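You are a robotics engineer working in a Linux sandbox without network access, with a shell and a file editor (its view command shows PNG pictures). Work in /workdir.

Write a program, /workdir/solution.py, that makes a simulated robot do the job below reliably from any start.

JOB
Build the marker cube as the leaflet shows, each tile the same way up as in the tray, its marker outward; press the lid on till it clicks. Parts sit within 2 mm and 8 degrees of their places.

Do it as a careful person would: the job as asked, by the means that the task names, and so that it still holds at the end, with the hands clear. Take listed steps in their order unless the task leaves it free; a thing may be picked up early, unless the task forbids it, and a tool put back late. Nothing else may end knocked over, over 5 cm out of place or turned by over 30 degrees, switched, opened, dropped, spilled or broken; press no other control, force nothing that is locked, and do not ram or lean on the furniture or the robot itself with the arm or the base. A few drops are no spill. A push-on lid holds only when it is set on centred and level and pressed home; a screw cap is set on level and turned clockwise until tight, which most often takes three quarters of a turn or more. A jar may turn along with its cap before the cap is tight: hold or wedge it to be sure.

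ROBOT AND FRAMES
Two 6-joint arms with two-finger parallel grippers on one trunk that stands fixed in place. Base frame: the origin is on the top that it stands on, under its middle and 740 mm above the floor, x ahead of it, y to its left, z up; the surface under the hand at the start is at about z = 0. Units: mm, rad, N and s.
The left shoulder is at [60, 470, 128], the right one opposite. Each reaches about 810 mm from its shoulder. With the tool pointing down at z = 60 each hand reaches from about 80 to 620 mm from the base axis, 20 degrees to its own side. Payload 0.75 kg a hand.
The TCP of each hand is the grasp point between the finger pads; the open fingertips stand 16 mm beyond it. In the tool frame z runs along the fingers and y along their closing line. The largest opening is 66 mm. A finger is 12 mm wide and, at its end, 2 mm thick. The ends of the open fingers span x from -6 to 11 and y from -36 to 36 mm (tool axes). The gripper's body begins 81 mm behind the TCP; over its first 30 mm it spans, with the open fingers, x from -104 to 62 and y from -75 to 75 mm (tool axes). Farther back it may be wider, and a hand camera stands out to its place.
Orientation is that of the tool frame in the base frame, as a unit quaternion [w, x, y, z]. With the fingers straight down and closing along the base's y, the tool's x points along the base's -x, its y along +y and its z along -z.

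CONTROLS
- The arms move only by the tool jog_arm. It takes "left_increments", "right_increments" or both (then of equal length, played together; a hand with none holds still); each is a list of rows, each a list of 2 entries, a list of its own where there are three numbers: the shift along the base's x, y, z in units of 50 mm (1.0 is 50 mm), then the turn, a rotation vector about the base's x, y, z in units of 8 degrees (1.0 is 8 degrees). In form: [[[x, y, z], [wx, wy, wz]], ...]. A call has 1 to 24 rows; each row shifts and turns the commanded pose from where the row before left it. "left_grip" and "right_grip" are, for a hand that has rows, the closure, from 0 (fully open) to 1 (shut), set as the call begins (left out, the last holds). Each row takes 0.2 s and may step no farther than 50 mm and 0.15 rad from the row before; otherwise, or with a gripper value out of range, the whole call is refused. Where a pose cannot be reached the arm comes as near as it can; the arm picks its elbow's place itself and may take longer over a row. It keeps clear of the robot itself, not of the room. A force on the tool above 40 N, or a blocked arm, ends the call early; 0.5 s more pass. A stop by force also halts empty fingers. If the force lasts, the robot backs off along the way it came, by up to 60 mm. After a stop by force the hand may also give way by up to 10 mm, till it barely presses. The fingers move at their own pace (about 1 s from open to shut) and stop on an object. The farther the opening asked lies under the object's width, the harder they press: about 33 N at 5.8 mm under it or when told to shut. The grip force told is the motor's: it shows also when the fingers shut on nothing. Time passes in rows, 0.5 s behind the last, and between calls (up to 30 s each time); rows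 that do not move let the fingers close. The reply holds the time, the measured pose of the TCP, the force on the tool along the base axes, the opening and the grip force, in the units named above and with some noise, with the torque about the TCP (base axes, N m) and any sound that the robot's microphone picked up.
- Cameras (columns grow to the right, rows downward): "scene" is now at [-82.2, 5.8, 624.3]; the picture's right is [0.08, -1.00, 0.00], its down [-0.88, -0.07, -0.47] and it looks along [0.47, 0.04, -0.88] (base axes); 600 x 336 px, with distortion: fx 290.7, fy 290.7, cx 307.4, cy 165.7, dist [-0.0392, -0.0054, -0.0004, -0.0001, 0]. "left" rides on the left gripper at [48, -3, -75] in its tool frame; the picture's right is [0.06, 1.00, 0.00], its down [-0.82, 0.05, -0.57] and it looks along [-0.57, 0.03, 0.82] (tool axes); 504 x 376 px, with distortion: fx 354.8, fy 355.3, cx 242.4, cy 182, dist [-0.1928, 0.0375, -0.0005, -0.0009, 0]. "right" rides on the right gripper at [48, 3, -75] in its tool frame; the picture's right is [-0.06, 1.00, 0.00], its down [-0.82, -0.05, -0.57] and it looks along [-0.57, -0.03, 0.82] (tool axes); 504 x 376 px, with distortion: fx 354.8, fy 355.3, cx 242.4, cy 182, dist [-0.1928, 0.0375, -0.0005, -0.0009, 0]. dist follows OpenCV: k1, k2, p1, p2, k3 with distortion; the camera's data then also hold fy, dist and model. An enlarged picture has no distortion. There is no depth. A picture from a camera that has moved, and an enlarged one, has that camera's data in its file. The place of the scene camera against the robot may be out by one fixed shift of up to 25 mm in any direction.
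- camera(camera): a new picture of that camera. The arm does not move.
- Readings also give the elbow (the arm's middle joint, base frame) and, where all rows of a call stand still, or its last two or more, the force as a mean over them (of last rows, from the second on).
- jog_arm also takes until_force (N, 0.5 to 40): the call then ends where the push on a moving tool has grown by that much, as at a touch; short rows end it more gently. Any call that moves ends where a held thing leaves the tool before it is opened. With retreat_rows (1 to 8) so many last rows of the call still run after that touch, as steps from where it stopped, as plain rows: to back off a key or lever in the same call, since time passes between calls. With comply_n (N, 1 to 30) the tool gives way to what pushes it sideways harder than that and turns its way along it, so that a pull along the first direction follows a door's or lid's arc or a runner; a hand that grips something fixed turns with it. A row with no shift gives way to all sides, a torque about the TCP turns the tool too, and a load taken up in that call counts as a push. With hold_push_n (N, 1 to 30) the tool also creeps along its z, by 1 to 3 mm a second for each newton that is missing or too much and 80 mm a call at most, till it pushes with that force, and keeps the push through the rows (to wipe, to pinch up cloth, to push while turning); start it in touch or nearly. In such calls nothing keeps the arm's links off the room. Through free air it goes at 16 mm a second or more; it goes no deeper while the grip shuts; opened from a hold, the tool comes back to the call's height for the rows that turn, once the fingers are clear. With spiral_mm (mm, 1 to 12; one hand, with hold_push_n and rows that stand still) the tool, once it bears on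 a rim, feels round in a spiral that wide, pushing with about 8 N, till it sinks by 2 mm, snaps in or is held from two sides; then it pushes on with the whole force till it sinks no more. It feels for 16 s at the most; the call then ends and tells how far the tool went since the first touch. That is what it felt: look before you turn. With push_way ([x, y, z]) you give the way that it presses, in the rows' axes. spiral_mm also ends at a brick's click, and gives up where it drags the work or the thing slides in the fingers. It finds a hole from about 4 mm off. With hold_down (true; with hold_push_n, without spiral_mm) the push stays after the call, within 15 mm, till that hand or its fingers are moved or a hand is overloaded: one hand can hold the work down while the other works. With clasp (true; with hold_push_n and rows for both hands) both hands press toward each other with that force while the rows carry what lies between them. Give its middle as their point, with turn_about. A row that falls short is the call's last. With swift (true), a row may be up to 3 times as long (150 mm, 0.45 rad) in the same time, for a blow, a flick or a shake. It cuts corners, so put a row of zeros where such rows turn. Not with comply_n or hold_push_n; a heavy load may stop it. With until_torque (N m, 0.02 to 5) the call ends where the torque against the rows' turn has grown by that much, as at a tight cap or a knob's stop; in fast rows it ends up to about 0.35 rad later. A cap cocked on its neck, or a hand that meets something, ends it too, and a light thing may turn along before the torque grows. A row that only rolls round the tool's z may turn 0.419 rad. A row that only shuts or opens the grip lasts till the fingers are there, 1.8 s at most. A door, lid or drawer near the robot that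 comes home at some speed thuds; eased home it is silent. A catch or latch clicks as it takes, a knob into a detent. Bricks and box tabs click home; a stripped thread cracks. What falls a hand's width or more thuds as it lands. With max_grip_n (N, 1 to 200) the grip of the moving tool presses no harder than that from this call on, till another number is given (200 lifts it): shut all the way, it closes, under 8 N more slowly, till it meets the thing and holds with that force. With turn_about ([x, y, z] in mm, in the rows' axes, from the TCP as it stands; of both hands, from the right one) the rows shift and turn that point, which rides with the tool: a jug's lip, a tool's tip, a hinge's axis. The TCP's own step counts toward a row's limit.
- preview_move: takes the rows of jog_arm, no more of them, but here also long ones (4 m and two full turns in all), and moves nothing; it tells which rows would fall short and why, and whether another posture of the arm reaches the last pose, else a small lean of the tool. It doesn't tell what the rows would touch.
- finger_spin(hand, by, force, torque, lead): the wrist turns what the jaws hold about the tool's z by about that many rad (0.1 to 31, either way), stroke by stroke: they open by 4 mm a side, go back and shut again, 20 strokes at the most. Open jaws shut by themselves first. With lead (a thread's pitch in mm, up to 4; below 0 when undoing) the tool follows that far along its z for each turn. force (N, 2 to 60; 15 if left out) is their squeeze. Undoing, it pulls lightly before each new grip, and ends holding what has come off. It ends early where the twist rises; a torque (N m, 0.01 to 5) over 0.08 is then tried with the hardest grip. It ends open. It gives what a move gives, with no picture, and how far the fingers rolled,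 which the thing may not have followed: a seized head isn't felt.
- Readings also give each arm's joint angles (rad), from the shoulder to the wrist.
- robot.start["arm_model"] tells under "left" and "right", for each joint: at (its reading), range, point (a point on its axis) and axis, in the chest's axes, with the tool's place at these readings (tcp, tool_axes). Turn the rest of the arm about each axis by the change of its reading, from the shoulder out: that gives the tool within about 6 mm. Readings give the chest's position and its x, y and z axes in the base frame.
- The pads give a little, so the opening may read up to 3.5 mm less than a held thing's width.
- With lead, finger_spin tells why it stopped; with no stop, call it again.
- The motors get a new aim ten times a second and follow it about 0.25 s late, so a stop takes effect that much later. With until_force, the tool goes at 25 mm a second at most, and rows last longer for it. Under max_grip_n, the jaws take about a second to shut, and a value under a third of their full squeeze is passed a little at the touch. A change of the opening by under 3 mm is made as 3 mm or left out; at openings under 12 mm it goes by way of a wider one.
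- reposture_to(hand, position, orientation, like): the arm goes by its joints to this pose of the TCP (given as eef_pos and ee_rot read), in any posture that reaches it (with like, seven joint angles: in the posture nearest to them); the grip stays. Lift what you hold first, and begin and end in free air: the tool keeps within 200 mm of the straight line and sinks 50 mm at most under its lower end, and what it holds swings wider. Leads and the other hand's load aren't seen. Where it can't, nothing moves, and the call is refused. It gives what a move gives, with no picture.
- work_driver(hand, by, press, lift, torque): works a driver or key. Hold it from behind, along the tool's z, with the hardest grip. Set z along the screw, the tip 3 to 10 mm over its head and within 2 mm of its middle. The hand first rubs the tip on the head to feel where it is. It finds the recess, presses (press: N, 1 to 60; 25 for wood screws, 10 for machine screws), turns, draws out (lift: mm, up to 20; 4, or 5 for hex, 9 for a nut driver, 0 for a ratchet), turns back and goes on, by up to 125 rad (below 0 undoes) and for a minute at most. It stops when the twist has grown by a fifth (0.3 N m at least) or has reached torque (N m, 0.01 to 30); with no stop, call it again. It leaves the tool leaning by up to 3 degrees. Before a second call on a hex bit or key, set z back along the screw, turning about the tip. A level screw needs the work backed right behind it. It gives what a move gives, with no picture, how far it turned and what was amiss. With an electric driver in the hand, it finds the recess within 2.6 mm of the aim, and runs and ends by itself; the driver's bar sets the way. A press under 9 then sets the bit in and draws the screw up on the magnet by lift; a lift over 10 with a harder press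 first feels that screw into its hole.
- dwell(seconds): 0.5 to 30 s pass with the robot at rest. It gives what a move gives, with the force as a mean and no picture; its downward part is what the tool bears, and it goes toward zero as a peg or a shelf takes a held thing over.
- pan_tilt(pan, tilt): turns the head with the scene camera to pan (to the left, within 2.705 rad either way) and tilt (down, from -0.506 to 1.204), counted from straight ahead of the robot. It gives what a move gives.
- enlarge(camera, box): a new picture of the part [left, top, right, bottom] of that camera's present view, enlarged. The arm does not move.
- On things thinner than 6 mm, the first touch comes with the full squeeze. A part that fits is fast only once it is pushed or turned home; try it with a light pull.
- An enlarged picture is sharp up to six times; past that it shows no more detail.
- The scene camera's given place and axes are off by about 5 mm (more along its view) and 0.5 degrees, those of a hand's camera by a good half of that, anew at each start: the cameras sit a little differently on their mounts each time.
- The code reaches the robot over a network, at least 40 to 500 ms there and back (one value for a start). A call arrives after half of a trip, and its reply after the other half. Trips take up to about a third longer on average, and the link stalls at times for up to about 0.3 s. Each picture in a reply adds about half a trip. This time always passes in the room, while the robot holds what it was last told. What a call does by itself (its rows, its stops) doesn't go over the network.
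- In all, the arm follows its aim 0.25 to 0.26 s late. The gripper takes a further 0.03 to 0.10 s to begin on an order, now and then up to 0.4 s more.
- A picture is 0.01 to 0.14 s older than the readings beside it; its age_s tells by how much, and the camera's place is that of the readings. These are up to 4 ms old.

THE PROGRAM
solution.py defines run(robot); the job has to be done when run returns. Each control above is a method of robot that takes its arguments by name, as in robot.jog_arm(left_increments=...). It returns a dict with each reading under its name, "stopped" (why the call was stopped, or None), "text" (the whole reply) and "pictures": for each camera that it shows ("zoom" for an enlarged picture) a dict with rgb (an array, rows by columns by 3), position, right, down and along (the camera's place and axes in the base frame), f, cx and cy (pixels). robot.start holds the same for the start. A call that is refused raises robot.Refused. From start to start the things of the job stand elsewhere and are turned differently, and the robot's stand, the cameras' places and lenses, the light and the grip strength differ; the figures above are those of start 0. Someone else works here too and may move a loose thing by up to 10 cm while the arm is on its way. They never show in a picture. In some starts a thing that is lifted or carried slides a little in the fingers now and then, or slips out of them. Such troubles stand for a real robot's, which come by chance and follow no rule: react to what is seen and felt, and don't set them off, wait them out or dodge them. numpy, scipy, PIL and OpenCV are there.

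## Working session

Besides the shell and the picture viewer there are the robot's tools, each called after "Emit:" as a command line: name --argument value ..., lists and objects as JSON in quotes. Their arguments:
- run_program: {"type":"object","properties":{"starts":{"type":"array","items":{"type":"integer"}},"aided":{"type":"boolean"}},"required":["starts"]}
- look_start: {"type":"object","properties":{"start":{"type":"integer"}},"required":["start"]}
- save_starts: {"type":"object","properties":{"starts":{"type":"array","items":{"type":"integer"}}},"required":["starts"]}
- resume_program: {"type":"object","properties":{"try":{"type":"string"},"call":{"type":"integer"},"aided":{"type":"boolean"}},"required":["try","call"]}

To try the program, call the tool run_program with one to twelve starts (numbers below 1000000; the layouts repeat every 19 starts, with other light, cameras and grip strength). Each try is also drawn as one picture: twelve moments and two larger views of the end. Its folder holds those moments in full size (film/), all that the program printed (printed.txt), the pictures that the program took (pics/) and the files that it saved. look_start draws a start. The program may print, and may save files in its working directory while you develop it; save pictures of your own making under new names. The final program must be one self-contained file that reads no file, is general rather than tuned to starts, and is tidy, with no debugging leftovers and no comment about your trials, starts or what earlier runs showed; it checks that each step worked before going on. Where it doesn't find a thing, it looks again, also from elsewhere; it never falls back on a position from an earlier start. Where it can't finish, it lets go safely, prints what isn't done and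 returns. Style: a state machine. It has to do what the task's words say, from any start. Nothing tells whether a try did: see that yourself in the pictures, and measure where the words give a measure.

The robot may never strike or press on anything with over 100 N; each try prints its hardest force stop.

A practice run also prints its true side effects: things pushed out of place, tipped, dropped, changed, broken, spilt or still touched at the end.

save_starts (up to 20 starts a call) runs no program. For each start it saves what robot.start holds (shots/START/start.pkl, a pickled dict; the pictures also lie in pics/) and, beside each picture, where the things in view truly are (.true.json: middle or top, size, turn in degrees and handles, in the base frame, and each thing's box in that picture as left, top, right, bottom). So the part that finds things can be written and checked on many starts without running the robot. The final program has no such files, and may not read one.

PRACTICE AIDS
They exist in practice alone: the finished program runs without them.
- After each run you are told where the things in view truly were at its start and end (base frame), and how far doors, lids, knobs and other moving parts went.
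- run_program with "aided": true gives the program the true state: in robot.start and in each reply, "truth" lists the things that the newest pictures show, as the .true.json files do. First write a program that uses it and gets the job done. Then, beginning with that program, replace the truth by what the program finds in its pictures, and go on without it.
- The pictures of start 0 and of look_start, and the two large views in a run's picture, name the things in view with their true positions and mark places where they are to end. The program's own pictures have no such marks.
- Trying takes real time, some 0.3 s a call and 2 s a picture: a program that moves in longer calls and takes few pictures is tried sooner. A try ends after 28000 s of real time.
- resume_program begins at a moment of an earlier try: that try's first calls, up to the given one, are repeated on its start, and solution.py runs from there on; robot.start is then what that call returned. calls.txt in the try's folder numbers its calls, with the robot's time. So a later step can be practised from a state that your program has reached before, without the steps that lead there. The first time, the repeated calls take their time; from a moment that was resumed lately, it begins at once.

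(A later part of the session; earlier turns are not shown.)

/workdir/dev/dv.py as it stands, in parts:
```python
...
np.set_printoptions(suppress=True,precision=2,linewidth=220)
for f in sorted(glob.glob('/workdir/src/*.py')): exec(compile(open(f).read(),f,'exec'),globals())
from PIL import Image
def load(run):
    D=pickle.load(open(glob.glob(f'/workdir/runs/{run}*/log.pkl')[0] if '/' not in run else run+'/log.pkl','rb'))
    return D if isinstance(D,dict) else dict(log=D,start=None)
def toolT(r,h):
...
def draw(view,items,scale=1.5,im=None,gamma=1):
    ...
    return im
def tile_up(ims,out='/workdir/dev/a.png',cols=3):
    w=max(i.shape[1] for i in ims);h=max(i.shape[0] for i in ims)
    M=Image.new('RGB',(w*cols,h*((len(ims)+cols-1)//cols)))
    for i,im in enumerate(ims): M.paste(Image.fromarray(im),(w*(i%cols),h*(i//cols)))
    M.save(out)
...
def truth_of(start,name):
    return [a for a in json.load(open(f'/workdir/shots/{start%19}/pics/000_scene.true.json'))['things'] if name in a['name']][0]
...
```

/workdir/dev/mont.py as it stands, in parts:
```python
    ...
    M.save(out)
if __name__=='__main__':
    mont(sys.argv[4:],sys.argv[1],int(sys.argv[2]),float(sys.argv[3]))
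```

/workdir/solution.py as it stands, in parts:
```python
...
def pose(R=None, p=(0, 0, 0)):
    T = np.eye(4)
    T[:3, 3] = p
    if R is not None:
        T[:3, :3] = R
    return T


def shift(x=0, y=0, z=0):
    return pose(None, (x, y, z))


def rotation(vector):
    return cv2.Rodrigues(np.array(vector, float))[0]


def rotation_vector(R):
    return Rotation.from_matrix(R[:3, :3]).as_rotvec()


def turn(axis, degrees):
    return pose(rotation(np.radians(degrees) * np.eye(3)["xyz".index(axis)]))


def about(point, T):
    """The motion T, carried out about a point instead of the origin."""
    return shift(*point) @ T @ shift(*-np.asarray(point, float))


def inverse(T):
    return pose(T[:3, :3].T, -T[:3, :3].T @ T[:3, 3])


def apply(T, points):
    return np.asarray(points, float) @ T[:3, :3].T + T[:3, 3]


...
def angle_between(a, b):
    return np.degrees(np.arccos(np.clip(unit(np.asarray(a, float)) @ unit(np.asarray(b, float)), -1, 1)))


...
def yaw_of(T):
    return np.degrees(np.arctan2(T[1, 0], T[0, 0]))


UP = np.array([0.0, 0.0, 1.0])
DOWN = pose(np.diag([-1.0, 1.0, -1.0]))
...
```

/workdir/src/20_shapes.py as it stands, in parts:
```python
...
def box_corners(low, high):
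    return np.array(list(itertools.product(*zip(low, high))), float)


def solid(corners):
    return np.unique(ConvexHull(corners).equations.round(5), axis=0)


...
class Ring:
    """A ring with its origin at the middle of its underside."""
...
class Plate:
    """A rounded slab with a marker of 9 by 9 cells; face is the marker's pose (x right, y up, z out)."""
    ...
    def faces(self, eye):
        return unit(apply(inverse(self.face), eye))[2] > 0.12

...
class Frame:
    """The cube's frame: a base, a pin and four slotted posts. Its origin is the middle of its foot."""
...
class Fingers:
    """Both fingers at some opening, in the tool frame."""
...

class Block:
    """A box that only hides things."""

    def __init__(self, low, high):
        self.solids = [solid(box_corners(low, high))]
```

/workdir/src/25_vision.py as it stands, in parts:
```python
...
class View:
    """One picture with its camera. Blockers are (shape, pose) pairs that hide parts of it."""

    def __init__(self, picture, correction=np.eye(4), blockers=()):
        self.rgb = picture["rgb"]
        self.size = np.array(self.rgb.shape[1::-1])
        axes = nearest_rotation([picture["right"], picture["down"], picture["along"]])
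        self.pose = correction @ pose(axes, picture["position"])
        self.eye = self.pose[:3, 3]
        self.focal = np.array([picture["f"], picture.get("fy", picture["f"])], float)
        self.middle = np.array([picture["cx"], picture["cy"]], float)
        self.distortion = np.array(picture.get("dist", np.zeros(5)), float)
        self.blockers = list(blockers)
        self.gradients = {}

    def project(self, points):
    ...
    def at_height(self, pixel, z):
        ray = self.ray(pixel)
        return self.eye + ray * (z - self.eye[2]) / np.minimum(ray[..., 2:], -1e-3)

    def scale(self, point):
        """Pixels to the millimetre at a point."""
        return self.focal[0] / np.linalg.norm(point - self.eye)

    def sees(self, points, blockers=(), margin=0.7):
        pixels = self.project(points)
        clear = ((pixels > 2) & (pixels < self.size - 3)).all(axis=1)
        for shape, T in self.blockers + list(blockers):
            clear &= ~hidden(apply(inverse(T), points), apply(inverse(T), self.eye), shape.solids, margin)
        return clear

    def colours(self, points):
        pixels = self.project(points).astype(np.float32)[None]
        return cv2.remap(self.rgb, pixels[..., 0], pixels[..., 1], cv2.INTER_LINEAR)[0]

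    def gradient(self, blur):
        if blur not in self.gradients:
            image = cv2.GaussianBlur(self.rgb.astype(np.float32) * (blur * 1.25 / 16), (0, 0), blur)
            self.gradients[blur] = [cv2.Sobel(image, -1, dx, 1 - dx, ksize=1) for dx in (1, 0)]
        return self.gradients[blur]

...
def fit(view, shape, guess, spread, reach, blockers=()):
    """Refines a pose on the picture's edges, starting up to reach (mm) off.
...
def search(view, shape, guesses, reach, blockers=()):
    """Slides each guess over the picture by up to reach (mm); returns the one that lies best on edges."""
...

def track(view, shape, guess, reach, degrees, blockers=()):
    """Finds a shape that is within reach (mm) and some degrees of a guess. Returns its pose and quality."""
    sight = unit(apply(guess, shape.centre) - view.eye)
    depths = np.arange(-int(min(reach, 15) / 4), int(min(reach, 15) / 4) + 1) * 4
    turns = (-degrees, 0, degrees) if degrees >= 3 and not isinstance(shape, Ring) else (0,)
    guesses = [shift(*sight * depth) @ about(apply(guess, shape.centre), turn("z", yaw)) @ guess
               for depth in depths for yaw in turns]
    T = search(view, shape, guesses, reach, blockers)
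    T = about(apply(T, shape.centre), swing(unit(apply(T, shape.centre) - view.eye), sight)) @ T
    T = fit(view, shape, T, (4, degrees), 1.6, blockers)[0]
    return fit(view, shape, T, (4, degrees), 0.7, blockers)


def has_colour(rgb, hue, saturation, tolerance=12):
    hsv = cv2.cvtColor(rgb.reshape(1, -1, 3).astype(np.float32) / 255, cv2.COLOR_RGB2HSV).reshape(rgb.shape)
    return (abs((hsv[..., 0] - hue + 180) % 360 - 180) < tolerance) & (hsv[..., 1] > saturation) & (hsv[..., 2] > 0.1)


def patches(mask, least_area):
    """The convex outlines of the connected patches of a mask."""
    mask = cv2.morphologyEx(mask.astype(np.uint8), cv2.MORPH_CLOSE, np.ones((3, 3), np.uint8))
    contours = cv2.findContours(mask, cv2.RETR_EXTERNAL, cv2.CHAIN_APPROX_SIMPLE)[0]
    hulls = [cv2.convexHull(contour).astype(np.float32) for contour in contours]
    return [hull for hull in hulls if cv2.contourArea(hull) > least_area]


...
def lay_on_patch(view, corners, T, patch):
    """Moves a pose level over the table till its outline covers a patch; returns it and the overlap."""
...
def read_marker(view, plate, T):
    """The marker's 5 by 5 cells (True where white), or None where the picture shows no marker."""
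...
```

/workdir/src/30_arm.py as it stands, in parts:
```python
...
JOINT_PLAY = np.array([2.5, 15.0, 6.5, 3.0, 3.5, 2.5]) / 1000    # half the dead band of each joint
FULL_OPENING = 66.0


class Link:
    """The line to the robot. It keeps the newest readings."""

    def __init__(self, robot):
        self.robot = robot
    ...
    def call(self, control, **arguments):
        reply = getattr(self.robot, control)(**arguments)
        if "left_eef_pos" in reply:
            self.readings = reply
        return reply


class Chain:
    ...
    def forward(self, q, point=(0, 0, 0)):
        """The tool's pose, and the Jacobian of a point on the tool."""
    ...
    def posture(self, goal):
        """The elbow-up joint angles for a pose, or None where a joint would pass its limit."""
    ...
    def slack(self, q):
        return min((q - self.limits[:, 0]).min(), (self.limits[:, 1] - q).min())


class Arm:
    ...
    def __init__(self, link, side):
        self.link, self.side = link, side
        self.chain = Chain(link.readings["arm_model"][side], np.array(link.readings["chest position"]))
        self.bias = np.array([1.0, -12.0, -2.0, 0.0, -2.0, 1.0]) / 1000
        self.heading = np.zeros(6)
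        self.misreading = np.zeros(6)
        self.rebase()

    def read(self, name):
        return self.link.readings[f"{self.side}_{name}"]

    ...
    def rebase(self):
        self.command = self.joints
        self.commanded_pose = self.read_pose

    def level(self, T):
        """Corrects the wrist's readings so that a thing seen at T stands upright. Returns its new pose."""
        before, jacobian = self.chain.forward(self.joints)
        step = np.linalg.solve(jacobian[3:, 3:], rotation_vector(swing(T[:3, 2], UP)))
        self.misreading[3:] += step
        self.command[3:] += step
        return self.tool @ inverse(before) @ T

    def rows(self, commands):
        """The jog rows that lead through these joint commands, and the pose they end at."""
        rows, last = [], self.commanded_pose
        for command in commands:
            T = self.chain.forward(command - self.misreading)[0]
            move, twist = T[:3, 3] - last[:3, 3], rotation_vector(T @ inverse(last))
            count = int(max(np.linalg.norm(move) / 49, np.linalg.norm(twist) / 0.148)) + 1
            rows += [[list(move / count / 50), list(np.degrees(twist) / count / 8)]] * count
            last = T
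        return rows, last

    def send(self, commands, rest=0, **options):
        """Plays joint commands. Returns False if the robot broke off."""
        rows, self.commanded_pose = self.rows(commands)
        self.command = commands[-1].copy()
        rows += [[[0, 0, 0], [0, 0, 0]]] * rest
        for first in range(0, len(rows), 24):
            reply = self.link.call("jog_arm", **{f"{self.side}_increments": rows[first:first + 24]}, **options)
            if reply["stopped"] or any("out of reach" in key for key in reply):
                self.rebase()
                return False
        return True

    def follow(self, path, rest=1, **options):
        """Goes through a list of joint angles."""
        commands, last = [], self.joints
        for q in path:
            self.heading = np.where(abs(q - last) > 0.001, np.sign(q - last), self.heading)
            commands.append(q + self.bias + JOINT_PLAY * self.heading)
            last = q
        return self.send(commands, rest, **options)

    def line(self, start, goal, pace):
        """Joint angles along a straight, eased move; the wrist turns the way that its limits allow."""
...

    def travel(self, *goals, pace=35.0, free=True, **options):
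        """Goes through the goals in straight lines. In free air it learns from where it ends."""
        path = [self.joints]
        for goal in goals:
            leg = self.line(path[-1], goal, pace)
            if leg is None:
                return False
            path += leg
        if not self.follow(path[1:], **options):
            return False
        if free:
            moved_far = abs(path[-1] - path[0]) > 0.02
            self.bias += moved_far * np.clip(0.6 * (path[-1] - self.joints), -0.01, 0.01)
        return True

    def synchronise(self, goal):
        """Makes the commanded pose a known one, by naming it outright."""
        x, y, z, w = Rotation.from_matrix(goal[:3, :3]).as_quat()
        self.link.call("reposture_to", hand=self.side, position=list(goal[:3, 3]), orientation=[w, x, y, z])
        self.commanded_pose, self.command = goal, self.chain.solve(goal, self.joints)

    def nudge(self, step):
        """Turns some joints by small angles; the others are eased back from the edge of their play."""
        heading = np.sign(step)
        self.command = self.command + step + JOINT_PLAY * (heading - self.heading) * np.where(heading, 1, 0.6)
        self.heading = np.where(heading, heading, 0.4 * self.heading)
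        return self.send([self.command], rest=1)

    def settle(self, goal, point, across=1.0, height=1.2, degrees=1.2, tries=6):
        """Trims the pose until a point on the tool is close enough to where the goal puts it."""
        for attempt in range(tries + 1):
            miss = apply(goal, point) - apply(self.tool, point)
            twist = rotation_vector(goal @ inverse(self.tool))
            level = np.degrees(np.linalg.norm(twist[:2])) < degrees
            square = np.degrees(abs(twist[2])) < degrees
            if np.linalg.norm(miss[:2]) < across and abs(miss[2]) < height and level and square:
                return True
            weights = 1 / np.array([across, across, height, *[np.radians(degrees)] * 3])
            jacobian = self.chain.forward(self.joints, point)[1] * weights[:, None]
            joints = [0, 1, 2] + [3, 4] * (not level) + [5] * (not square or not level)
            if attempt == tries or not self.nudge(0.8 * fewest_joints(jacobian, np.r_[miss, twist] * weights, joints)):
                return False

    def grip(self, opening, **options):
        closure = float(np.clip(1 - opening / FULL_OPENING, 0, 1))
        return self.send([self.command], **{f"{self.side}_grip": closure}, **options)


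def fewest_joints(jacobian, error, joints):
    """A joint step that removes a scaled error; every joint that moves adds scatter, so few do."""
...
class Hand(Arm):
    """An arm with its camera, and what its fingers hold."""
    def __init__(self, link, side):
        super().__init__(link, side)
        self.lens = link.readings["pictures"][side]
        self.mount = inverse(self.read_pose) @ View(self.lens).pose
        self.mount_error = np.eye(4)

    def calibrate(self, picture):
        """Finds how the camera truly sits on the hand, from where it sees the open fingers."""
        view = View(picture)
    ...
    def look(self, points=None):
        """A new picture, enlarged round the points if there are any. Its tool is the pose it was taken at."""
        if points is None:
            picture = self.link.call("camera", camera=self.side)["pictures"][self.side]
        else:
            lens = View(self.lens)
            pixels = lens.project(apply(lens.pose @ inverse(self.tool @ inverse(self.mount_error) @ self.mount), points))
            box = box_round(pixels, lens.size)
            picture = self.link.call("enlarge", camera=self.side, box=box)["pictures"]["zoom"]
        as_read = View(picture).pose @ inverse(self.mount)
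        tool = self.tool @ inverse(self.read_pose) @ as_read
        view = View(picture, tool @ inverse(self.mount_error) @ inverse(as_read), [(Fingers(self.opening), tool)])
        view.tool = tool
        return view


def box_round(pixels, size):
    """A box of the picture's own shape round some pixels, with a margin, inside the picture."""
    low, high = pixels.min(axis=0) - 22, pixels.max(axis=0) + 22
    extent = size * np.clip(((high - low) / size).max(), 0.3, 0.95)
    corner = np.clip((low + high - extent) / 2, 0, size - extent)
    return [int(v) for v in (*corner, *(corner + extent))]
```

```bash
cd /workdir; python - <<'E'
import re
s=open('src/30_arm.py').read()
s=s.replace('''FULL_OPENING = 66.0

''','''FULL_OPENING = 66.0


class Setback(Exception):
    """A step did not work out; the text says how."""

''',1)
s=s.replace('''        """Plays joint commands. Returns False if the robot broke off."""''','''        """Plays joint commands."""''')
s=s.replace('''                self.rebase()
                return False
        return True
''','''                self.rebase()
                raise Setback(reply["stopped"] or "a pose was out of reach")
''')
s=s.replace('''    def follow(self, path, rest=1, **options):
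        """Goes through a list of joint angles."""
        commands, last = [], self.joints
        for q in path:
            self.heading = np.where(abs(q - last) > 0.001, np.sign(q - last), self.heading)
            commands.append(q + self.bias + JOINT_PLAY * self.heading)
            last = q
        return self.send(commands, rest, **options)

''','')
a=s.index('    def travel('); b=s.index('    def synchronise(')
s=s[:a]+'''    def legs(self, goals, pace):
        """One line of joint angles for each goal, or None."""
        legs = [[self.joints]]
        for goal in goals:
            legs.append(self.line(legs[-1][-1], goal, pace))
            if legs[-1] is None:
                return None
        return legs[1:]

    def can_travel(self, *goals):
        """Asks the robot whether the arm would stay clear of its body on the way through the goals."""
        legs = self.legs(goals, 60)
        if legs is None:
            return False
        rows, last = [], self.commanded_pose
        for leg in legs:
            for q in leg[::-1][::8][::-1]:
                T = self.chain.forward(q - self.misreading)[0]
                rows.append(row_between(last, T))
                last = T
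        return "fall short" not in self.link.call("preview_move", **{f"{self.side}_increments": rows[:24]})["text"]

    def travel(self, *goals, pace=35.0, free=True, **options):
        """Goes through the goals in straight lines. In free air it learns from where it ends."""
        legs = self.legs(goals, pace)
        if legs is None:
            raise Setback("a pose was beyond the joints' limits")
        commands = []
        first = last = self.joints
        for q in itertools.chain(*legs):
            self.heading = np.where(abs(q - last) > 0.001, np.sign(q - last), self.heading)
            commands.append(q + self.bias + JOINT_PLAY * self.heading)
            last = q
        self.send(commands, rest=1, **options)
        if free:
            self.bias += (abs(last - first) > 0.02) * np.clip(0.6 * (last - self.joints), -0.01, 0.01)

'''+s[b:]
s=s.replace("        return self.send([self.command], rest=1)\n","        self.send([self.command], rest=1)\n")
s=s.replace('''            if attempt == tries or not self.nudge(0.8 * fewest_joints(jacobian, np.r_[miss, twist] * weights, joints)):
                return False
''','''            self.nudge(0.8 * fewest_joints(jacobian, np.r_[miss, twist] * weights, joints))
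''').replace("for attempt in range(tries + 1):","for _ in range(tries):").replace('''and level and square:
                return True''','''and level and square:
                return''')
s=s.replace('''        closure = float(np.clip(1 - opening / FULL_OPENING, 0, 1))
        return self.send([self.command], **{f"{self.side}_grip": closure}, **options)
''','''        self.send([self.command], **self.closure(opening), **options)

    def closure(self, opening):
        return {f"{self.side}_grip": float(np.clip(1 - opening / FULL_OPENING, 0, 1))}


def row_between(start, end, parts=1):
    move, twist = end[:3, 3] - start[:3, 3], rotation_vector(end @ inverse(start))
    return [list(move / parts / 50), list(np.degrees(twist) / parts / 8)]
''')
s=s.replace('''            move, twist = T[:3, 3] - last[:3, 3], rotation_vector(T @ inverse(last))
            count = int(max(np.linalg.norm(move) / 49, np.linalg.norm(twist) / 0.148)) + 1
            rows += [[list(move / count / 50), list(np.degrees(twist) / count / 8)]] * count
''','''            parts = int(max(np.linalg.norm(row_between(last, T), axis=1) / [0.98, 1.06])) + 1
            rows += [row_between(last, T, parts)] * parts
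''')
s=s.replace('''        self.mount_error = np.eye(4)

''','''        self.mount_error = np.eye(4)
        self.offset = None    # from where the head sees a thing to where this hand finds it

''',1)
s=s.replace("""    \"\"\"An arm with its camera, and what its fingers hold.\"\"\"""","""    \"\"\"An arm with its camera.\"\"\"""")
s=s.replace('''def box_round(pixels, size):
    """A box of the picture's own shape round some pixels, with a margin, inside the picture."""
    low, high = pixels.min(axis=0) - 22, pixels.max(axis=0) + 22
    extent = size * np.clip(((high - low) / size).max(), 0.3, 0.95)
''','''class Head:
    """The scene camera."""

    def __init__(self, link):
        self.link, self.aim, self.wide = link, None, None

    def turn_to(self, pan, tilt):
        if self.aim != (pan, tilt):
            self.link.call("pan_tilt", pan=pan, tilt=tilt)
            self.aim, self.wide = (pan, tilt), View(self.link.call("camera", camera="scene")["pictures"]["scene"])

    def look(self, points):
        box = box_round(self.wide.project(points), self.wide.size, 6, 0.17)
        return View(self.link.call("enlarge", camera="scene", box=box)["pictures"]["zoom"])


def box_round(pixels, size, margin, least):
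    """A box of the picture's own shape round some pixels, inside the picture."""
    low, high = pixels.min(axis=0) - margin, pixels.max(axis=0) + margin
    extent = size * np.clip(((high - low) / size).max(), least, 0.95)
''').replace("box = box_round(pixels, lens.size)","box = box_round(pixels, lens.size, 22, 0.3)")
open('src/30_arm.py','w').write(s)

s=open('src/20_shapes.py').read()
s=s.replace('''class Block:
    """A box that only hides things."""

    def __init__(self, low, high):
        self.solids = [solid(box_corners(low, high))]
''','''class Block:
    """A convex thing that is only in the way."""

    def __init__(self, corners):
        self.solids = [solid(corners)]


@functools.cache
def gripper_skin(opening):
    """Points on the fingers and on the gripper's body, in the tool frame."""
    tip = np.array(list(itertools.product((-1.5, 3.5, 8.6), (0, 1.5), [16.4])))
    root = np.array(list(itertools.product((-23.5, -1, 21.5), (6, 26), [-45])))
    blade = np.vstack(np.linspace(tip, root, 11)) + [0, opening / 2, 0]
    rail = itertools.product((-30, 0, 30), np.linspace(-75, 75, 11), (-62, -111))
    bracket = itertools.product(np.linspace(-104, 62, 12), (-30, 0, 30), (-81, -111))
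    camera = itertools.product((35, 50, 66), (-22, 0, 22), [-68])
    return np.vstack([blade, blade * [1, -1, 1], *rail, *bracket, *camera])


def clearance(points, obstacles):
    """How far the points stay outside the obstacles, which are (shape, pose) pairs."""
    return min((apply(inverse(T), points) @ planes[:, :3].T + planes[:, 3]).max(axis=1).min()
               for shape, T in obstacles for planes in shape.solids)
''')
open('src/20_shapes.py','w').write(s)

s=open('src/25_vision.py').read()
s=s.replace('''def track(view, shape, guess, reach, degrees, blockers=()):
    """Finds a shape that is within reach (mm) and some degrees of a guess. Returns its pose and quality."""
''','''def track(view, shape, guess, reach, degrees, blockers=(), axis=UP):
    """Finds a shape within reach (mm) of a guess, turned by some degrees, most likely about the axis.

    Returns its pose and the quality of the fit.
    """
''').replace('''    turns = (-degrees, 0, degrees) if degrees >= 3 and not isinstance(shape, Ring) else (0,)
    guesses = [shift(*sight * depth) @ about(apply(guess, shape.centre), turn("z", yaw)) @ guess
               for depth in depths for yaw in turns]
''','''    angles = np.radians(np.arange(-int(degrees / 4), int(degrees / 4) + 1) * 4)
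    guesses = [shift(*sight * depth) @ about(apply(guess, shape.centre), pose(rotation(angle * axis))) @ guess
               for depth in depths for angle in angles]
''').replace('''    T = fit(view, shape, T, (4, degrees), 1.6, blockers)[0]
    return fit(view, shape, T, (4, degrees), 0.7, blockers)''','''    T = fit(view, shape, T, (4, min(degrees, 4)), 1.6, blockers)[0]
    return fit(view, shape, T, (4, min(degrees, 4)), 0.7, blockers)''')
open('src/25_vision.py','w').write(s)
E
cat > src/35_parts.py <<'E'


# ---------------------------------------------------------------------------------------------
# The parts. A place is a part's pose in the frame, whose -y side is the front of the cube.
# A grasp is the tool's pose in the part.
# ---------------------------------------------------------------------------------------------

FRAME = Frame()
HOLDER = Block(box_corners((-23, -5, 0), (23, 5, 7)))
TABLE = Block(box_corners((-2000, -2000, -500), (2000, 2000, 0)))
LID_MARKER = np.array([[0, 1, 1, 1, 0],    # seen from above, with the front at the bottom
                       [1, 0, 0, 0, 1],
                       [0, 0, 1, 0, 1],
                       [1, 1, 0, 1, 1],
                       [0, 1, 0, 0, 0]], bool)


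def fingertips_at(point, yaw=0, pitch=0):
    """The tool's pose with its fingertips at a point, from above or pitched about the closing line."""
    return shift(*point) @ turn("z", yaw) @ turn("y", pitch) @ DOWN @ shift(*-Fingers.TIP)


class Part:
    """What the parts share. Entry is the height of a part's origin where it first meets the frame."""

    def __init__(self, name, hue, saturation, shape, place):
        self.name, self.hue, self.saturation, self.shape, self.place = name, hue, saturation, shape, place

    def places(self, grasp):
        return [self.place]

    def outline(self, T):
        """The corners that span what can be seen of the part where it rests."""
        return self.shape.corners

    def covers(self, T):
        return []

    def shows_colour(self, view, points):
        points = points[view.sees(points)]
        return has_colour(view.colours(points), self.hue, self.saturation).mean() if len(points) else 0.0


class RingPart(Part):
    WIDTH, SQUEEZE, ENTRY, PLAY = 26, 18, Frame.PIN_TOP, 0.8

    def __init__(self, name, hue, saturation, colour_key, height, level):
        super().__init__(name, hue, saturation, Ring(height, colour_key), shift(z=level))

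    def attitudes(self):
        return [shift(z=2)]

    def grasps(self):
        return [(fingertips_at((0, 0, 2.5), yaw), 0) for yaw in range(0, 360, 15)]

    def places(self, grasp):
        """The fingers have to pass between the posts."""
        closing = np.degrees(np.arctan2(grasp[1, 1], grasp[0, 1]))
        return [self.place @ turn("z", yaw - closing) for yaw in (0, 90, 180, 270)]

    def identify(self, view, T):
        return T

    def release_height(self, grasp):
        return max(20, self.place[2, 3] + 2)


class TilePart(Part):
    WIDTH, SQUEEZE, ENTRY, PLAY = 39, 25, Frame.HEIGHT, 0.5

    def __init__(self, name, hue, saturation, colour_key, side):
        shape = Plate((-19.5, -2, 0), (19.5, 2, 44), 1.2, colour_key, shift(0, -2.28, 22.5) @ turn("x", 90), 2.96, 2.6)
        super().__init__(name, hue, saturation, shape, turn("z", 90 * side) @ shift(0, -Frame.SLOT, Frame.BASE))

    def attitudes(self):
        return [shift(z=4) @ turn("z", yaw) for yaw in range(0, 360, 10)]

    def outline(self, T):
        return box_corners((-19.5, -2, 7 * T[2, 2]), (19.5, 2, 44))

    def covers(self, T):
        return [(HOLDER, T)] if T[2, 2] > 0.9 else []

    def grasps(self):
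        """By the side edges, best with the camera before the marker."""
        return [(fingertips_at((0, 0, 35), 90), 0), (fingertips_at((0, 0, 35), -90), 3)]

    def identify(self, view, T):
        plain = self.shows_colour(view, apply(T, self.shape.cells())) > 0.6
        return T if plain != self.shape.faces(apply(inverse(T), view.eye)) else None

    def release_height(self, grasp):
        return max(self.place[2, 3], Frame.HEIGHT + 2 - apply(grasp, gripper_skin(self.WIDTH))[:, 2].min())


class LidPart(Part):
    WIDTH, SQUEEZE, ENTRY, PLAY = 56, 25, Frame.HEIGHT + 7.5, 0.5

    def __init__(self, name, hue, saturation, colour_key):
        shape = Plate((-28, -28, 0), (28, 28, 6), 1.2, colour_key, shift(z=6.2), 4.34, 3.9)
        super().__init__(name, hue, saturation, shape, shift(z=Frame.HEIGHT))

    def attitudes(self):
        return [shift(z=10) @ turn("z", yaw) for yaw in range(0, 90, 6)]

    def grasps(self):
        """Off the middle, so that the camera looks past the lid onto the frame."""
        return [(turn("z", yaw) @ fingertips_at((-13, 0, z)), cost)
                for yaw in (0, 90, 180, 270) for z, cost in ((-2, 0), (1.5, 1))]

    def identify(self, view, T):
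        for yaw in (0, 90, 180, 270):
            cells = read_marker(view, self.shape, T @ turn("z", yaw))
            if cells is not None and np.count_nonzero(cells != LID_MARKER) <= 2:
                return T @ turn("z", yaw)
        return None

    def release_height(self, grasp):
        return self.place[2, 3]


def leaflet_steps():
    """The parts in the leaflet's order: name, hue, least saturation, colour against the surroundings."""
    return [RingPart("brass ballast", 39, 0.5, (1, 0.5, -1.5), height=14, level=6),
            RingPart("rubber damper", 9, 0.5, (1, -1, 0), height=9, level=20),
            RingPart("motion sensor", 272, 0.25, (0.3, -1, 0.7), height=10, level=29),
            TilePart("red tile", 3, 0.5, (1, -1, 0), side=0),
            TilePart("green tile", 134, 0.35, (-0.5, 1, -0.7), side=1),
            TilePart("yellow tile", 45, 0.5, (0.5, 0.5, -1), side=2),
            TilePart("orange tile", 22, 0.5, (1, -0.3, -0.7), side=3),
            LidPart("lid", 220, 0.4, (-1, -0.3, 1.3))]


# ---------------------------------------------------------------------------------------------
# Finding things
# ---------------------------------------------------------------------------------------------

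def beyond_mat(view):
    """The pixels above the mat's first appearance in their column: the leaflet and the raised arms."""
    mat = has_colour(view.rgb, 182, 0.22, 25).astype(np.uint8)
    return np.cumsum(cv2.morphologyEx(mat, cv2.MORPH_OPEN, np.ones((5, 3), np.uint8)), axis=0) == 0


def find_leaflet(view):
    """The leaflet as an obstacle that leans away from the robot."""
    sheets = patches(beyond_mat(view) & (view.rgb.min(axis=2) > 0.7 * np.median(view.rgb.max(axis=2))), 500)
    if not sheets:
        return []
    foot = view.at_height(max(sheets, key=cv2.contourArea)[:, 0], 0)
    return [(Block(np.vstack([foot, foot + [170, 0, 260]])), np.eye(4))]


def covered_by(view, points):
    mask = np.zeros(view.rgb.shape[:2], np.uint8)
    outline = cv2.convexHull(view.project(points).clip(-5000, 5000).astype(np.int32))
    return cv2.fillConvexPoly(mask, outline, 1) > 0


def dark_spots(view, area, count):
    """Where the picture is darkest over about the frame's size, as points at half its height."""
    shade = view.rgb.max(axis=2).astype(np.float32)
    darkness = np.clip(1.5 - 2 * shade / np.median(shade), 0, 1) * area
    size = 56 * view.scale(view.at_height(view.size / 2, 25))
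    darkness = cv2.GaussianBlur(darkness, (0, 0), 0.3 * size)
    spots = []
    while len(spots) < count and darkness.max() > 0.1:
        pixel = cv2.minMaxLoc(darkness)[3]
        spots.append(view.at_height(pixel, 25))
        cv2.circle(darkness, pixel, int(0.8 * size), 0, -1)
    return spots


def best_frame(view, guesses, reach, contents, blockers=()):
    """The frame's pose and quality, from several guesses. Contents are (shape, place) pairs."""
    def in_the_way(T):
        return [(shape, T @ place) for shape, place in contents] + list(blockers)

    T = search(view, FRAME, guesses, reach, blockers)
    T = pose(guesses[0][:3, :3], T[:3, 3]) @ turn("z", yaw_of(inverse(guesses[0]) @ T))
    return track(view, FRAME, T, 8, 4, in_the_way(T))


def sightings(view, part, attitudes, area=True):
    """Poses that explain the patches of a part's colour, as (score, pose), the best first."""
    mask = has_colour(view.rgb, part.hue, part.saturation) & area
    found = []
    for patch in patches(mask, 60 * view.scale(view.at_height(view.size / 2, 0)) ** 2):
        inside = cv2.fillConvexPoly(np.zeros(mask.shape, np.uint8), patch.astype(np.int32), 1) > 0
        purity = has_colour(view.rgb[inside & mask], part.hue, part.saturation, 6).mean()
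        for attitude in attitudes:
            T, overlap = lay_on_patch(view, part.outline(attitude), attitude, patch)
            found.append((overlap + 0.15 * (purity - 1), T))
    return sorted(found, key=lambda item: -item[0])


def recognise(view, part, attitudes, near, within):
    """The pose of a part that rests near a point, or None."""
    best, best_quality = None, 0.55
    close = [(score, T) for score, T in sightings(view, part, attitudes)
             if score > 0.45 and np.linalg.norm((apply(T, part.shape.centre) - near)[:2]) < within]
    for score, guess in close[:5]:
        T, quality = track(view, part.shape, guess, 8, 6, part.covers(guess))
        T = part.identify(view, T)
        if T is not None and quality * score ** 0.25 > best_quality:
            best, best_quality = T, quality * score ** 0.25
    return best


def clutter(view, tool, part, T):
    """How strong the picture's edges are where the open fingers will come down, from 0 to 1."""
    reach = np.arange(part.WIDTH / 2 + 2.5, finger_gap(part) / 2 + 6)
    points = apply(tool, list(itertools.product(np.arange(-4, 12), np.r_[reach, -reach], (8, 12, 16))))
    points = points[view.sees(points, [(part.shape, T)], 2.0)]
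    if len(points) < 50:
        return 0.5
    pixels = view.project(points).astype(int)
    strength = np.hypot(*(np.linalg.norm(g[pixels[:, 1], pixels[:, 0]], axis=1) for g in view.gradient(1.5)))
    return float(np.clip(np.percentile(strength, 95) / np.median(view.rgb) * 60 - 0.3, 0, 1))


def finger_gap(part):
    return min(part.WIDTH + 14, FULL_OPENING)
E
cat > src/40_job.py <<'E'


# ---------------------------------------------------------------------------------------------
# The job
# ---------------------------------------------------------------------------------------------

class State(enum.Enum):
    PREPARE = enum.auto()        # calibrate the hand cameras, clear the head's view
    SURVEY = enum.auto()         # find the frame and the next part, choose a hand and a grasp
    SIGHT_FRAME = enum.auto()    # tie that hand's readings to the head's view
    APPROACH = enum.auto()       # bring the open fingers over the part
    GRASP = enum.auto()          # take it and lift it
    CARRY = enum.auto()          # bring it over the frame
    ENGAGE = enum.auto()         # start it onto the pin, into its slots or into the frame's top
    RELEASE = enum.auto()        # lower it and let go
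    INSPECT = enum.auto()        # see whether it sits at its place
    PRESS = enum.auto()          # push it home
    RECOVER = enum.auto()        # get clear after a setback
    FINISH = enum.auto()         # let go, park and report
    DONE = enum.auto()


WORK_AREA = box_corners((-10, -330, 0), (350, 350, 1))
CARRY_HEIGHT = 66.0     # of the lowest point of the fingers and their load
MAST_CLEARANCE = 150.0  # this far ahead, the gripper can turn freely
MOST_SETBACKS = 8       # for one part


def park_pose(hand):
    return shift(200, 300 if hand.side == "left" else -300, 230) @ DOWN


def route(start, goal, load=()):
    """The poses that lead up from the start, across in front of the mast and down to the goal."""
    def raised(T):
        lowest = apply(T, np.vstack([gripper_skin(0), *load]))[:, 2].min()
        return shift(z=max(0, CARRY_HEIGHT - lowest)) @ T

    def ahead(T):
        return shift(x=max(0, MAST_CLEARANCE - T[0, 3])) @ T

    poses = [start, raised(start), ahead(raised(start)), ahead(raised(goal)), raised(goal), goal]
    return [T for T, before in zip(poses[1:], poses) if not np.allclose(T, before)]


class Job:
    def __init__(self, robot):
        self.link = Link(robot)
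        self.head = Head(self.link)
        self.hands = [Hand(self.link, side) for side in ("left", "right")]
        self.to_do, self.fitted = leaflet_steps(), []
        self.setbacks = 0
        self.hand = None        # the hand at work
        self.overview = None    # the frame's pose as the head sees it
        self.frame = None       # the frame's pose as the hand at work finds it
        self.source = None      # the part's pose where it rests
        self.grasp_pose = None  # the tool's pose in the part
        self.place = None       # the part's place in the frame

    def run(self):
        state = State.PREPARE
        while state is not State.DONE:
            try:
                state = getattr(self, state.name.lower())()
            except (Setback, self.link.robot.Refused) as setback:
                print(f"{state.name.lower()}: {setback}")
                self.setbacks += 1
                state = State.RECOVER if self.setbacks < MOST_SETBACKS else State.FINISH

    @property
    def part(self):
        return self.to_do[0]

    @property
    def contents(self):
        return [(part.shape, part.place) for part in self.fitted]

    @property
    def holding(self):
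        hand = self.hand
        return hand is not None and hand.read("gripper_force") > 4 and -5 < hand.opening - self.part.WIDTH < 3

    def goal(self, height):
        """The tool's pose that puts the held part over its place, with its origin at this height."""
        return self.frame @ shift(z=height - self.place[2, 3]) @ self.place @ self.grasp_pose

    def load(self):
        return [apply(inverse(self.grasp_pose), self.part.shape.corners)] if self.holding else []

    def go(self, goal, **options):
        self.hand.travel(*route(self.hand.tool, goal, self.load()), **options)

    def park(self):
        if self.hand is not None:
            self.go(park_pose(self.hand))

    # States

    def prepare(self):
        for hand in self.hands:
            calibrated = hand.calibrate(self.link.robot.start["pictures"][hand.side])
            hand.travel(shift(200, hand.tool[1, 3], 230) @ DOWN, park_pose(hand), free=False)
            hand.synchronise(park_pose(hand))
            if not calibrated:
                hand.calibrate(self.link.call("camera", camera=hand.side)["pictures"][hand.side])
        return State.SURVEY

    def survey(self):
        self.park()
        self.head.turn_to(0, 1.2)
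        view = self.head.look(WORK_AREA)
        area = ~beyond_mat(view)
        self.overview = self.find_frame(view, area)
        area &= ~covered_by(view, apply(self.overview, 1.1 * FRAME.corners))
        seen = [(part, sightings(view, part, part.attitudes(), area)) for part in self.to_do]
        obstacles = [(Block(FRAME.corners), self.overview), *find_leaflet(view)]
        obstacles += [(part.shape, found[0][1]) for part, found in seen[1:] if found]
        if not seen[0][1]:
            raise Setback(f"the {self.part.name} is not to be seen")
        rough = seen[0][1][0][1]
        centre = apply(rough, self.part.shape.centre)
        view = self.head.look(centre + box_corners((-50, -50, 0), (50, 50, 1)))
        T = recognise(view, self.part, self.part.attitudes(), centre, 20)
        if T is None:
            raise Setback(f"the {self.part.name} is not to be recognised")
        self.source = shift(*(view.at_height(view.project(apply(T, self.part.shape.centre)), centre[2])
                              - apply(T, self.part.shape.centre))) @ T
        self.plan(view, T, obstacles)
        return State.SIGHT_FRAME if self.hand.offset is None else State.APPROACH

    def find_frame(self, view, area):
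        found = []
        for spot in dark_spots(view, area & ~covered_by(view, box_corners((-150, -50, 0), (45, 50, 1))), 3):
            guesses = [shift(*spot[:2]) @ turn("z", yaw) for yaw in range(-132, -45, 6)]
            T, quality = best_frame(view, guesses, 20, self.contents)
            found.append((quality, shift(*view.at_height(view.project(apply(T, FRAME.centre)), 25)[:2]) @ turn("z", yaw_of(T))))
        quality, T = max(found, key=lambda item: item[0], default=(0, None))
        if quality < 0.4:
            raise Setback("the frame is not to be seen")
        return T

    def plan(self, view, seen, obstacles):
        """Chooses the hand, the grasp and the place."""
        part, options = self.part, []
        for grasp, cost in part.grasps():
            tool = self.source @ grasp
            skin = apply(tool, gripper_skin(finger_gap(part)))
            cost += max(0, 8 - clearance(skin, obstacles)) + 4 * clutter(view, seen @ grasp, part, seen)
            cost += angle_between(tool[:3, 0], DOWN[:3, 0]) / 120
            for hand, place in itertools.product(self.hands, part.places(grasp)):
                goal = self.overview @ shift(z=part.ENTRY - place[2, 3]) @ place @ grasp
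                reach = np.linalg.norm(tool[:2, 3] - hand.chain.points[0, :2])
                options.append((cost + max(0, reach - 450) / 40 + angle_between(goal[:3, 0], DOWN[:3, 0]) / 120
                                + (hand.offset is None) / 4, hand, grasp, place, tool, goal))
        for _, hand, grasp, place, tool, goal in sorted(options, key=lambda option: option[0]):
            tool, goal = (shift(*(hand.offset if hand.offset is not None else (0, 0, 0))) @ T for T in (tool, goal))
            postures = [hand.chain.posture(T) for T in (tool, goal)]
            if all(q is not None and hand.chain.slack(q) > 0.12 for q in postures) \
                    and hand.can_travel(*route(hand.tool, tool), *route(tool, goal)):
                self.hand, self.grasp_pose, self.place = hand, grasp, place
                return
        raise Setback(f"no hand can bring the {part.name} to its place")

    def sight_frame(self):
        hand = self.hand
        self.go(shift(self.overview[0, 3] + 10, self.overview[1, 3], 105) @ DOWN, **hand.closure(FULL_OPENING))
        self.frame = self.overview
        self.locate_frame(hand.look(), 30)
        view = hand.look(apply(self.frame, FRAME.corners))
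        self.frame = hand.level(self.track_frame(view, 4))
        hand.offset = self.frame[:3, 3] - self.overview[:3, 3]
        return State.APPROACH

    def locate_frame(self, view, spread, blockers=()):
        guesses = [shift(x, y, z) @ self.frame for x, y in itertools.product((-spread, 0, spread), repeat=2) for z in (-6, 0, 6)]
        T, quality = best_frame(view, guesses, 0.7 * spread, self.contents, blockers)
        if quality < 0.55:
            raise Setback("the frame is not where it was")
        self.frame = T

    def track_frame(self, view, reach, blockers=()):
        blockers = [(shape, self.frame @ place) for shape, place in self.contents] + list(blockers)
        T, quality = track(view, FRAME, self.frame, reach, 2, blockers)
        if quality < 0.55:
            raise Setback("the frame is not where it was")
        return T

    def approach(self):
        hand, part = self.hand, self.part
        T = shift(*hand.offset) @ self.source
        self.go(T @ self.grasp_pose @ shift(15, 0, -60), **hand.closure(finger_gap(part)))
        found = recognise(hand.look(), part, [T], apply(T, part.shape.centre), 30)
        if found is None:
            hand.offset = None
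            raise Setback(f"the {part.name} is not where it was")
        hand.travel(found @ self.grasp_pose @ shift(z=-22))
        view = hand.look(apply(found, part.shape.corners))
        self.source, quality = track(view, part.shape, found, 6, 3, part.covers(found))
        if quality < 0.6:
            raise Setback(f"the {part.name} is not where it was")
        return State.GRASP

    def grasp(self):
        hand, part = self.hand, self.part
        goal = self.source @ self.grasp_pose
        hand.travel(shift(z=1.5) @ goal, pace=12)
        hand.settle(goal, Fingers.TIP)
        self.grasp_pose = inverse(self.source) @ hand.tool
        hand.grip(0, max_grip_n=part.SQUEEZE, rest=3)
        if not self.holding:
            raise Setback(f"the fingers missed the {part.name}")
        hand.travel(shift(*12 * self.source[:3, 2]) @ hand.tool, pace=10)
        return State.CARRY

    def carry(self):
        hand = self.hand
        self.frame = shift(*hand.offset) @ self.overview
        self.go(self.goal(self.part.ENTRY + 18))
        view = hand.look()
        T = self.track_load(view, 6, 12)
        self.locate_frame(view, 10, [(self.part.shape, T)])
        hand.offset = self.frame[:3, 3] - self.overview[:3, 3]
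        return State.ENGAGE

    def track_load(self, view, reach, degrees):
        """Sees how the part sits in the fingers now, and returns its pose."""
        guess = view.tool @ inverse(self.grasp_pose)
        blockers = [(FRAME, self.frame)] if degrees < 4 else []
        T, quality = track(view, self.part.shape, guess, reach, degrees, blockers, view.tool[:3, 1])
        if quality < 0.8 and degrees < 4:
            return self.track_load(view, 8, 16)
        if quality < 0.55:
            raise Setback(f"the {self.part.name} is not in the fingers as it was")
        self.grasp_pose = inverse(T) @ view.tool
        return T

    def measure(self):
        """Looks at the held part and the frame; returns the part's pose in the frame."""
        held = apply(self.hand.tool @ inverse(self.grasp_pose), self.part.shape.corners)
        view = self.hand.look(np.vstack([held, apply(self.frame, FRAME.corners)]))
        T = self.track_load(view, 2.5, 2)
        self.frame = self.track_frame(view, 3, [(self.part.shape, T)])
        return inverse(self.frame) @ T

    def engage(self):
        hand, part = self.hand, self.part
        for _ in range(8):
            hand.travel(self.goal(part.ENTRY + 4), pace=10)
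            self.measure()
            hand.settle(self.goal(part.ENTRY + 2), inverse(self.grasp_pose)[:3, 3], part.PLAY, 1.0, 0.8, 8)
            for depth in (2, 5):
                hand.travel(self.goal(part.ENTRY - depth), pace=4, free=False)
            if self.measure()[2, 3] < part.ENTRY - 2:
                return State.RELEASE
        raise Setback(f"the {part.name} does not go in")

    def release(self):
        hand, part = self.hand, self.part
        hand.travel(self.goal(part.release_height(self.grasp_pose)), pace=7, free=False)
        self.measure()
        hand.grip(min(part.WIDTH + 9, FULL_OPENING), rest=2)
        hand.travel(shift(z=CARRY_HEIGHT + 6 - apply(hand.tool, Fingers.TIP)[2]) @ hand.tool, pace=15)
        return State.INSPECT

    def inspect(self):
        hand, part = self.hand, self.part
        view = hand.look(apply(self.frame, FRAME.corners))
        self.frame = self.track_frame(view, 6, [(part.shape, self.frame @ self.place)])
        blockers = [(FRAME, self.frame)] + [(shape, self.frame @ place) for shape, place in self.contents]
        T, quality = track(view, part.shape, self.frame @ self.place, 6, 2, blockers[:1])
        print('INSPECT', part.name, quality, desc(inverse(self.frame @ self.place) @ T))
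        if isinstance(part, LidPart):
            return State.FINISH
        self.fitted.append(self.to_do.pop(0))
        self.setbacks = 0
        return State.SURVEY if self.to_do else State.FINISH

    def recover(self):
        return State.FINISH

    def finish(self):
        return State.DONE


def run(robot):
    Job(robot).run()
E
cat > dev/trace.py <<'E'


# ---- dev trace ----
import pickle, time, sys
np.set_printoptions(suppress=True,precision=2,linewidth=220)
LOG=[]; JOB=[None]
_call=Link.call
def _traced(self,control,**k):
    r=_call(self,control,**k)
    LOG.append(dict(name=control,args=k,reply=r,last={a:b for a,b in self.readings.items() if a!='pictures'},tracks=[]))
    extra=[l for l in r['text'].split('\n') if not l.startswith(('left','right','chest','head','clock','taken','every row'))and 'times; it has' not in l or 'reach,' in l or 'short' in l]
    if r.get('stopped') or extra: print('   [%d %s]'%(len(LOG),control),r.get('stopped'),str(extra)[:400])
    return r
Link.call=_traced
def save_log(robot): pickle.dump(dict(start=robot.start,log=LOG),open('log.pkl','wb'))
def desc(T): return '%s yaw %.1f tilt %s'%(T[:3,3].round(2),yaw_of(T),np.degrees(np.cross(UP,T[:3,2]))[:2].round(1))
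_track=track
def track(view,shape,guess,reach,degrees,blockers=(),axis=UP):
    T,q=_track(view,shape,guess,reach,degrees,blockers,axis)
    LOG[-1]['tracks'].append(dict(shape=shape,T=T,q=q,guess=guess,reach=reach,degrees=degrees,blockers=list(blockers),axis=axis,pose=view.pose,vb=view.blockers,by=sys._getframe(1).f_code.co_name))
    if sys._getframe(1).f_code.co_name!='track_load' or q<0.9: print('      %d %s %s q %.2f %s'%(len(LOG),sys._getframe(1).f_code.co_name,type(shape).__name__,q,desc(T)))
    return T,q
def _wrap(name):
    f=getattr(Job,name)
    def g(self,*a,**k):
        JOB[0]=self
        if name.upper() in State.__members__: print('%d %s %s t=%.0f'%(len(LOG),name.upper(),self.to_do[0].name if self.to_do else '',self.link.readings['clock']))
        r=f(self,*a,**k)
        if name=='measure': print('   %d in frame'%len(LOG),desc(inverse(self.place)@r),'z %.2f'%r[2,3],'F',self.hand.read('wrist_force'),'tip',apply(self.grasp_pose,Fingers.TIP))
        if name=='plan': print('   plan',self.hand.side,'source',desc(self.source),'tool yaw %.0f'%yaw_of(self.source@self.grasp_pose@DOWN),'tip',apply(self.grasp_pose,Fingers.TIP),'place yaw %.0f'%yaw_of(self.overview@self.place@self.grasp_pose@DOWN))
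        return r
    setattr(Job,name,g)
for _n in [s.name.lower() for s in State if s is not State.DONE]+['measure','plan']:
    if hasattr(Job,_n): _wrap(_n)
_run=run
def run(robot):
    try: _run(robot)
    finally: save_log(robot)
E
cat > dev/mk.sh <<'E'
#!/bin/bash
cd /workdir; cat src/*.py dev/trace.py ${1:+dev/$1.py} > solution.py; python -c "import solution"
E
cat > dev/ov.py <<'E'
"""ov.py run call... : overlays of logged tracks -> dev/a.png"""
import sys,pickle,glob,numpy as np,cv2
sys.path.insert(0,'/workdir'); sys.path.insert(0,'/workdir/dev')
from dv import *
def overlay(D,n,scale=1.0):
    e=D['log'][n-1]; p=list(e['reply']['pictures'].values())[0]; v=View(p); items=[]
    for t in e['tracks']:
        v.pose=t['pose']; v.eye=v.pose[:3,3]; v.blockers=t['vb']; items.append((t['shape'],t['T'],t['blockers']))
    im=draw(v,items,scale); cv2.putText(im,'%d '%n+' '.join('%.2f'%t['q'] for t in e['tracks']),(3,14),0,0.5,(255,255,0),1); return im
if __name__=='__main__':
    D=load(sys.argv[1]); ns=[]
    for a in sys.argv[2:]:
        if '-' in a: lo,hi=map(int,a.split('-')); ns+=[n for n in range(lo,min(hi,len(D['log']))+1) if D['log'][n-1]['reply'].get('pictures')]
        else: ns.append(int(a))
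    tile_up([overlay(D,n,1.0 if len(ns)>4 else 1.5) for n in ns],cols=3 if len(ns)>4 else 2)
E
python - <<'E'
s=open('/workdir/dev/dv.py').read()
s=s.replace('''def load(run):
    D=pickle.load(open(glob.glob(f'/workdir/runs/{run}*/log.pkl')[0] if '/' not in run else run+'/log.pkl','rb'))
''','''class _U(pickle.Unpickler):
    def find_class(self,m,n):
        return globals()[n] if n in('Ring','Plate','Frame','Fingers','Block','Lid') else super().find_class(m,n)
def load(run):
    D=_U(open(sorted(glob.glob(f'/workdir/runs/{run}*/log.pkl'))[0] if '/' not in run else run+'/log.pkl','rb')).load()
''')
open('/workdir/dev/dv.py','w').write(s)
E
dev/mk.sh; cd dev; python - <<'E'
from dv import *
for run,pic,s in(('008_start4','006_zoom',4),('008_start5','006_zoom',5),('009_start6','008_zoom',6)):
    p=json.load(open(f'/workdir/runs/{run}/pics/{pic}.json')); p['rgb']=np.array(Image.open(f'/workdir/runs/{run}/pics/{pic}.png').convert('RGB'))
    v=View(p); t=time.time()
    J=Job.__new__(Job); J.fitted=[]
    area=~beyond_mat(v); F=J.find_frame(v,area); print(desc(F),truth_of(s,'frame')['centre'],truth_of(s,'frame')['yaw'],time.time()-t,len(find_leaflet(v)))
    for part in leaflet_steps():
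        f=sightings(v,part,part.attitudes(),area); print('  ',part.name,[(round(a,2),T[:2,3].round(),round(yaw_of(T))) for a,T in f[:2]])
    print(time.time()-t)
E
```

```text
[ 91.57 -20.6    0.  ] yaw -91.5 tilt [0. 0.] [95.0, -26.0, 25.0] -91.0 0.8507230281829834 1
   brass ballast [(np.float64(0.94), array([ 56., 119.]), 0), (np.float64(0.44), array([ 137., -236.]), 0)]
   rubber damper [(np.float64(0.94), array([ 40., 242.]), 0), (np.float64(0.48), array([ 135., -148.]), 0)]
   motion sensor [(np.float64(0.75), array([133., 242.]), 0)]
   red tile [(np.float64(0.83), array([ 127., -143.]), 90), (np.float64(0.83), array([ 127., -143.]), -90)]
   green tile [(np.float64(-0.02), array([  41., -236.]), 100), (np.float64(-0.02), array([  41., -236.]), -80)]
   yellow tile [(np.float64(0.89), array([ 129., -228.]), 90), (np.float64(0.89), array([ 129., -228.]), -90)]
   orange tile [(np.float64(0.88), array([  36., -146.]), 90), (np.float64(0.88), array([  36., -146.]), -90)]
   lid [(np.float64(0.96), array([119., 140.]), 84), (np.float64(0.93), array([119., 140.]), 78)]
0.9406061172485352
[175.84  81.99   0.  ] yaw -85.6 tilt [0. 0.] [175.0, 78.0, 25.0] -86.0 0.8694741725921631 1
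   brass ballast [(np.float64(0.77), array([ 98., 107.]), 0), (np.float64(0.47), array([ 203., -189.]), 0)]
   rubber damper [(np.float64(0.95), array([ 93., 291.]), 0), (np.float64(0.5), array([ 203., -101.]), 0)]
   motion sensor [(np.float64(0.85), array([187., 292.]), 0)]
   red tile [(np.float64(0.81), array([192., -97.]), 90), (np.float64(0.81), array([192., -97.]), -90)]
   green tile [(np.float64(0.16), array([ 104., -185.]), 100), (np.float64(0.16), array([ 104., -185.]), -80)]
   yellow tile [(np.float64(0.86), array([ 192., -183.]), 90), (np.float64(0.86), array([ 192., -183.]), -90)]
   orange tile [(np.float64(0.88), array([100., -97.]), 90), (np.float64(0.88), array([100., -97.]), -90)]
   lid [(np.float64(0.96), array([210., 204.]), 48), (np.float64(0.94), array([210., 204.]), 42)]
0.9582362174987793
[177.45 -11.38   0.  ] yaw -85.9 tilt [0. 0.] [182.0, -6.0, 25.0] -86.0 0.8703310489654541 1
   brass ballast [(np.float64(0.74), array([105.,  20.]), 0), (np.float64(0.43), array([ 198., -249.]), 0)]
   rubber damper [(np.float64(0.9), array([ 88., 229.]), 0), (np.float64(0.5), array([ 195., -163.]), 0)]
   motion sensor [(np.float64(0.75), array([181., 229.]), 0)]
   red tile [(np.float64(0.82), array([ 184., -157.]), 100), (np.float64(0.82), array([ 184., -157.]), -80)]
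   green tile [(np.float64(0.51), array([  99., -246.]), 100), (np.float64(0.51), array([  99., -246.]), -80)]
   yellow tile [(np.float64(0.81), array([ 188., -241.]), 90), (np.float64(0.81), array([ 188., -241.]), -90)]
   orange tile [(np.float64(0.84), array([  93., -161.]), 90), (np.float64(0.84), array([  93., -161.]), -90)]
   lid [(np.float64(0.96), array([159., 148.]), 36), (np.float64(0.94), array([159., 148.]), 30)]
0.9617612361907959
```

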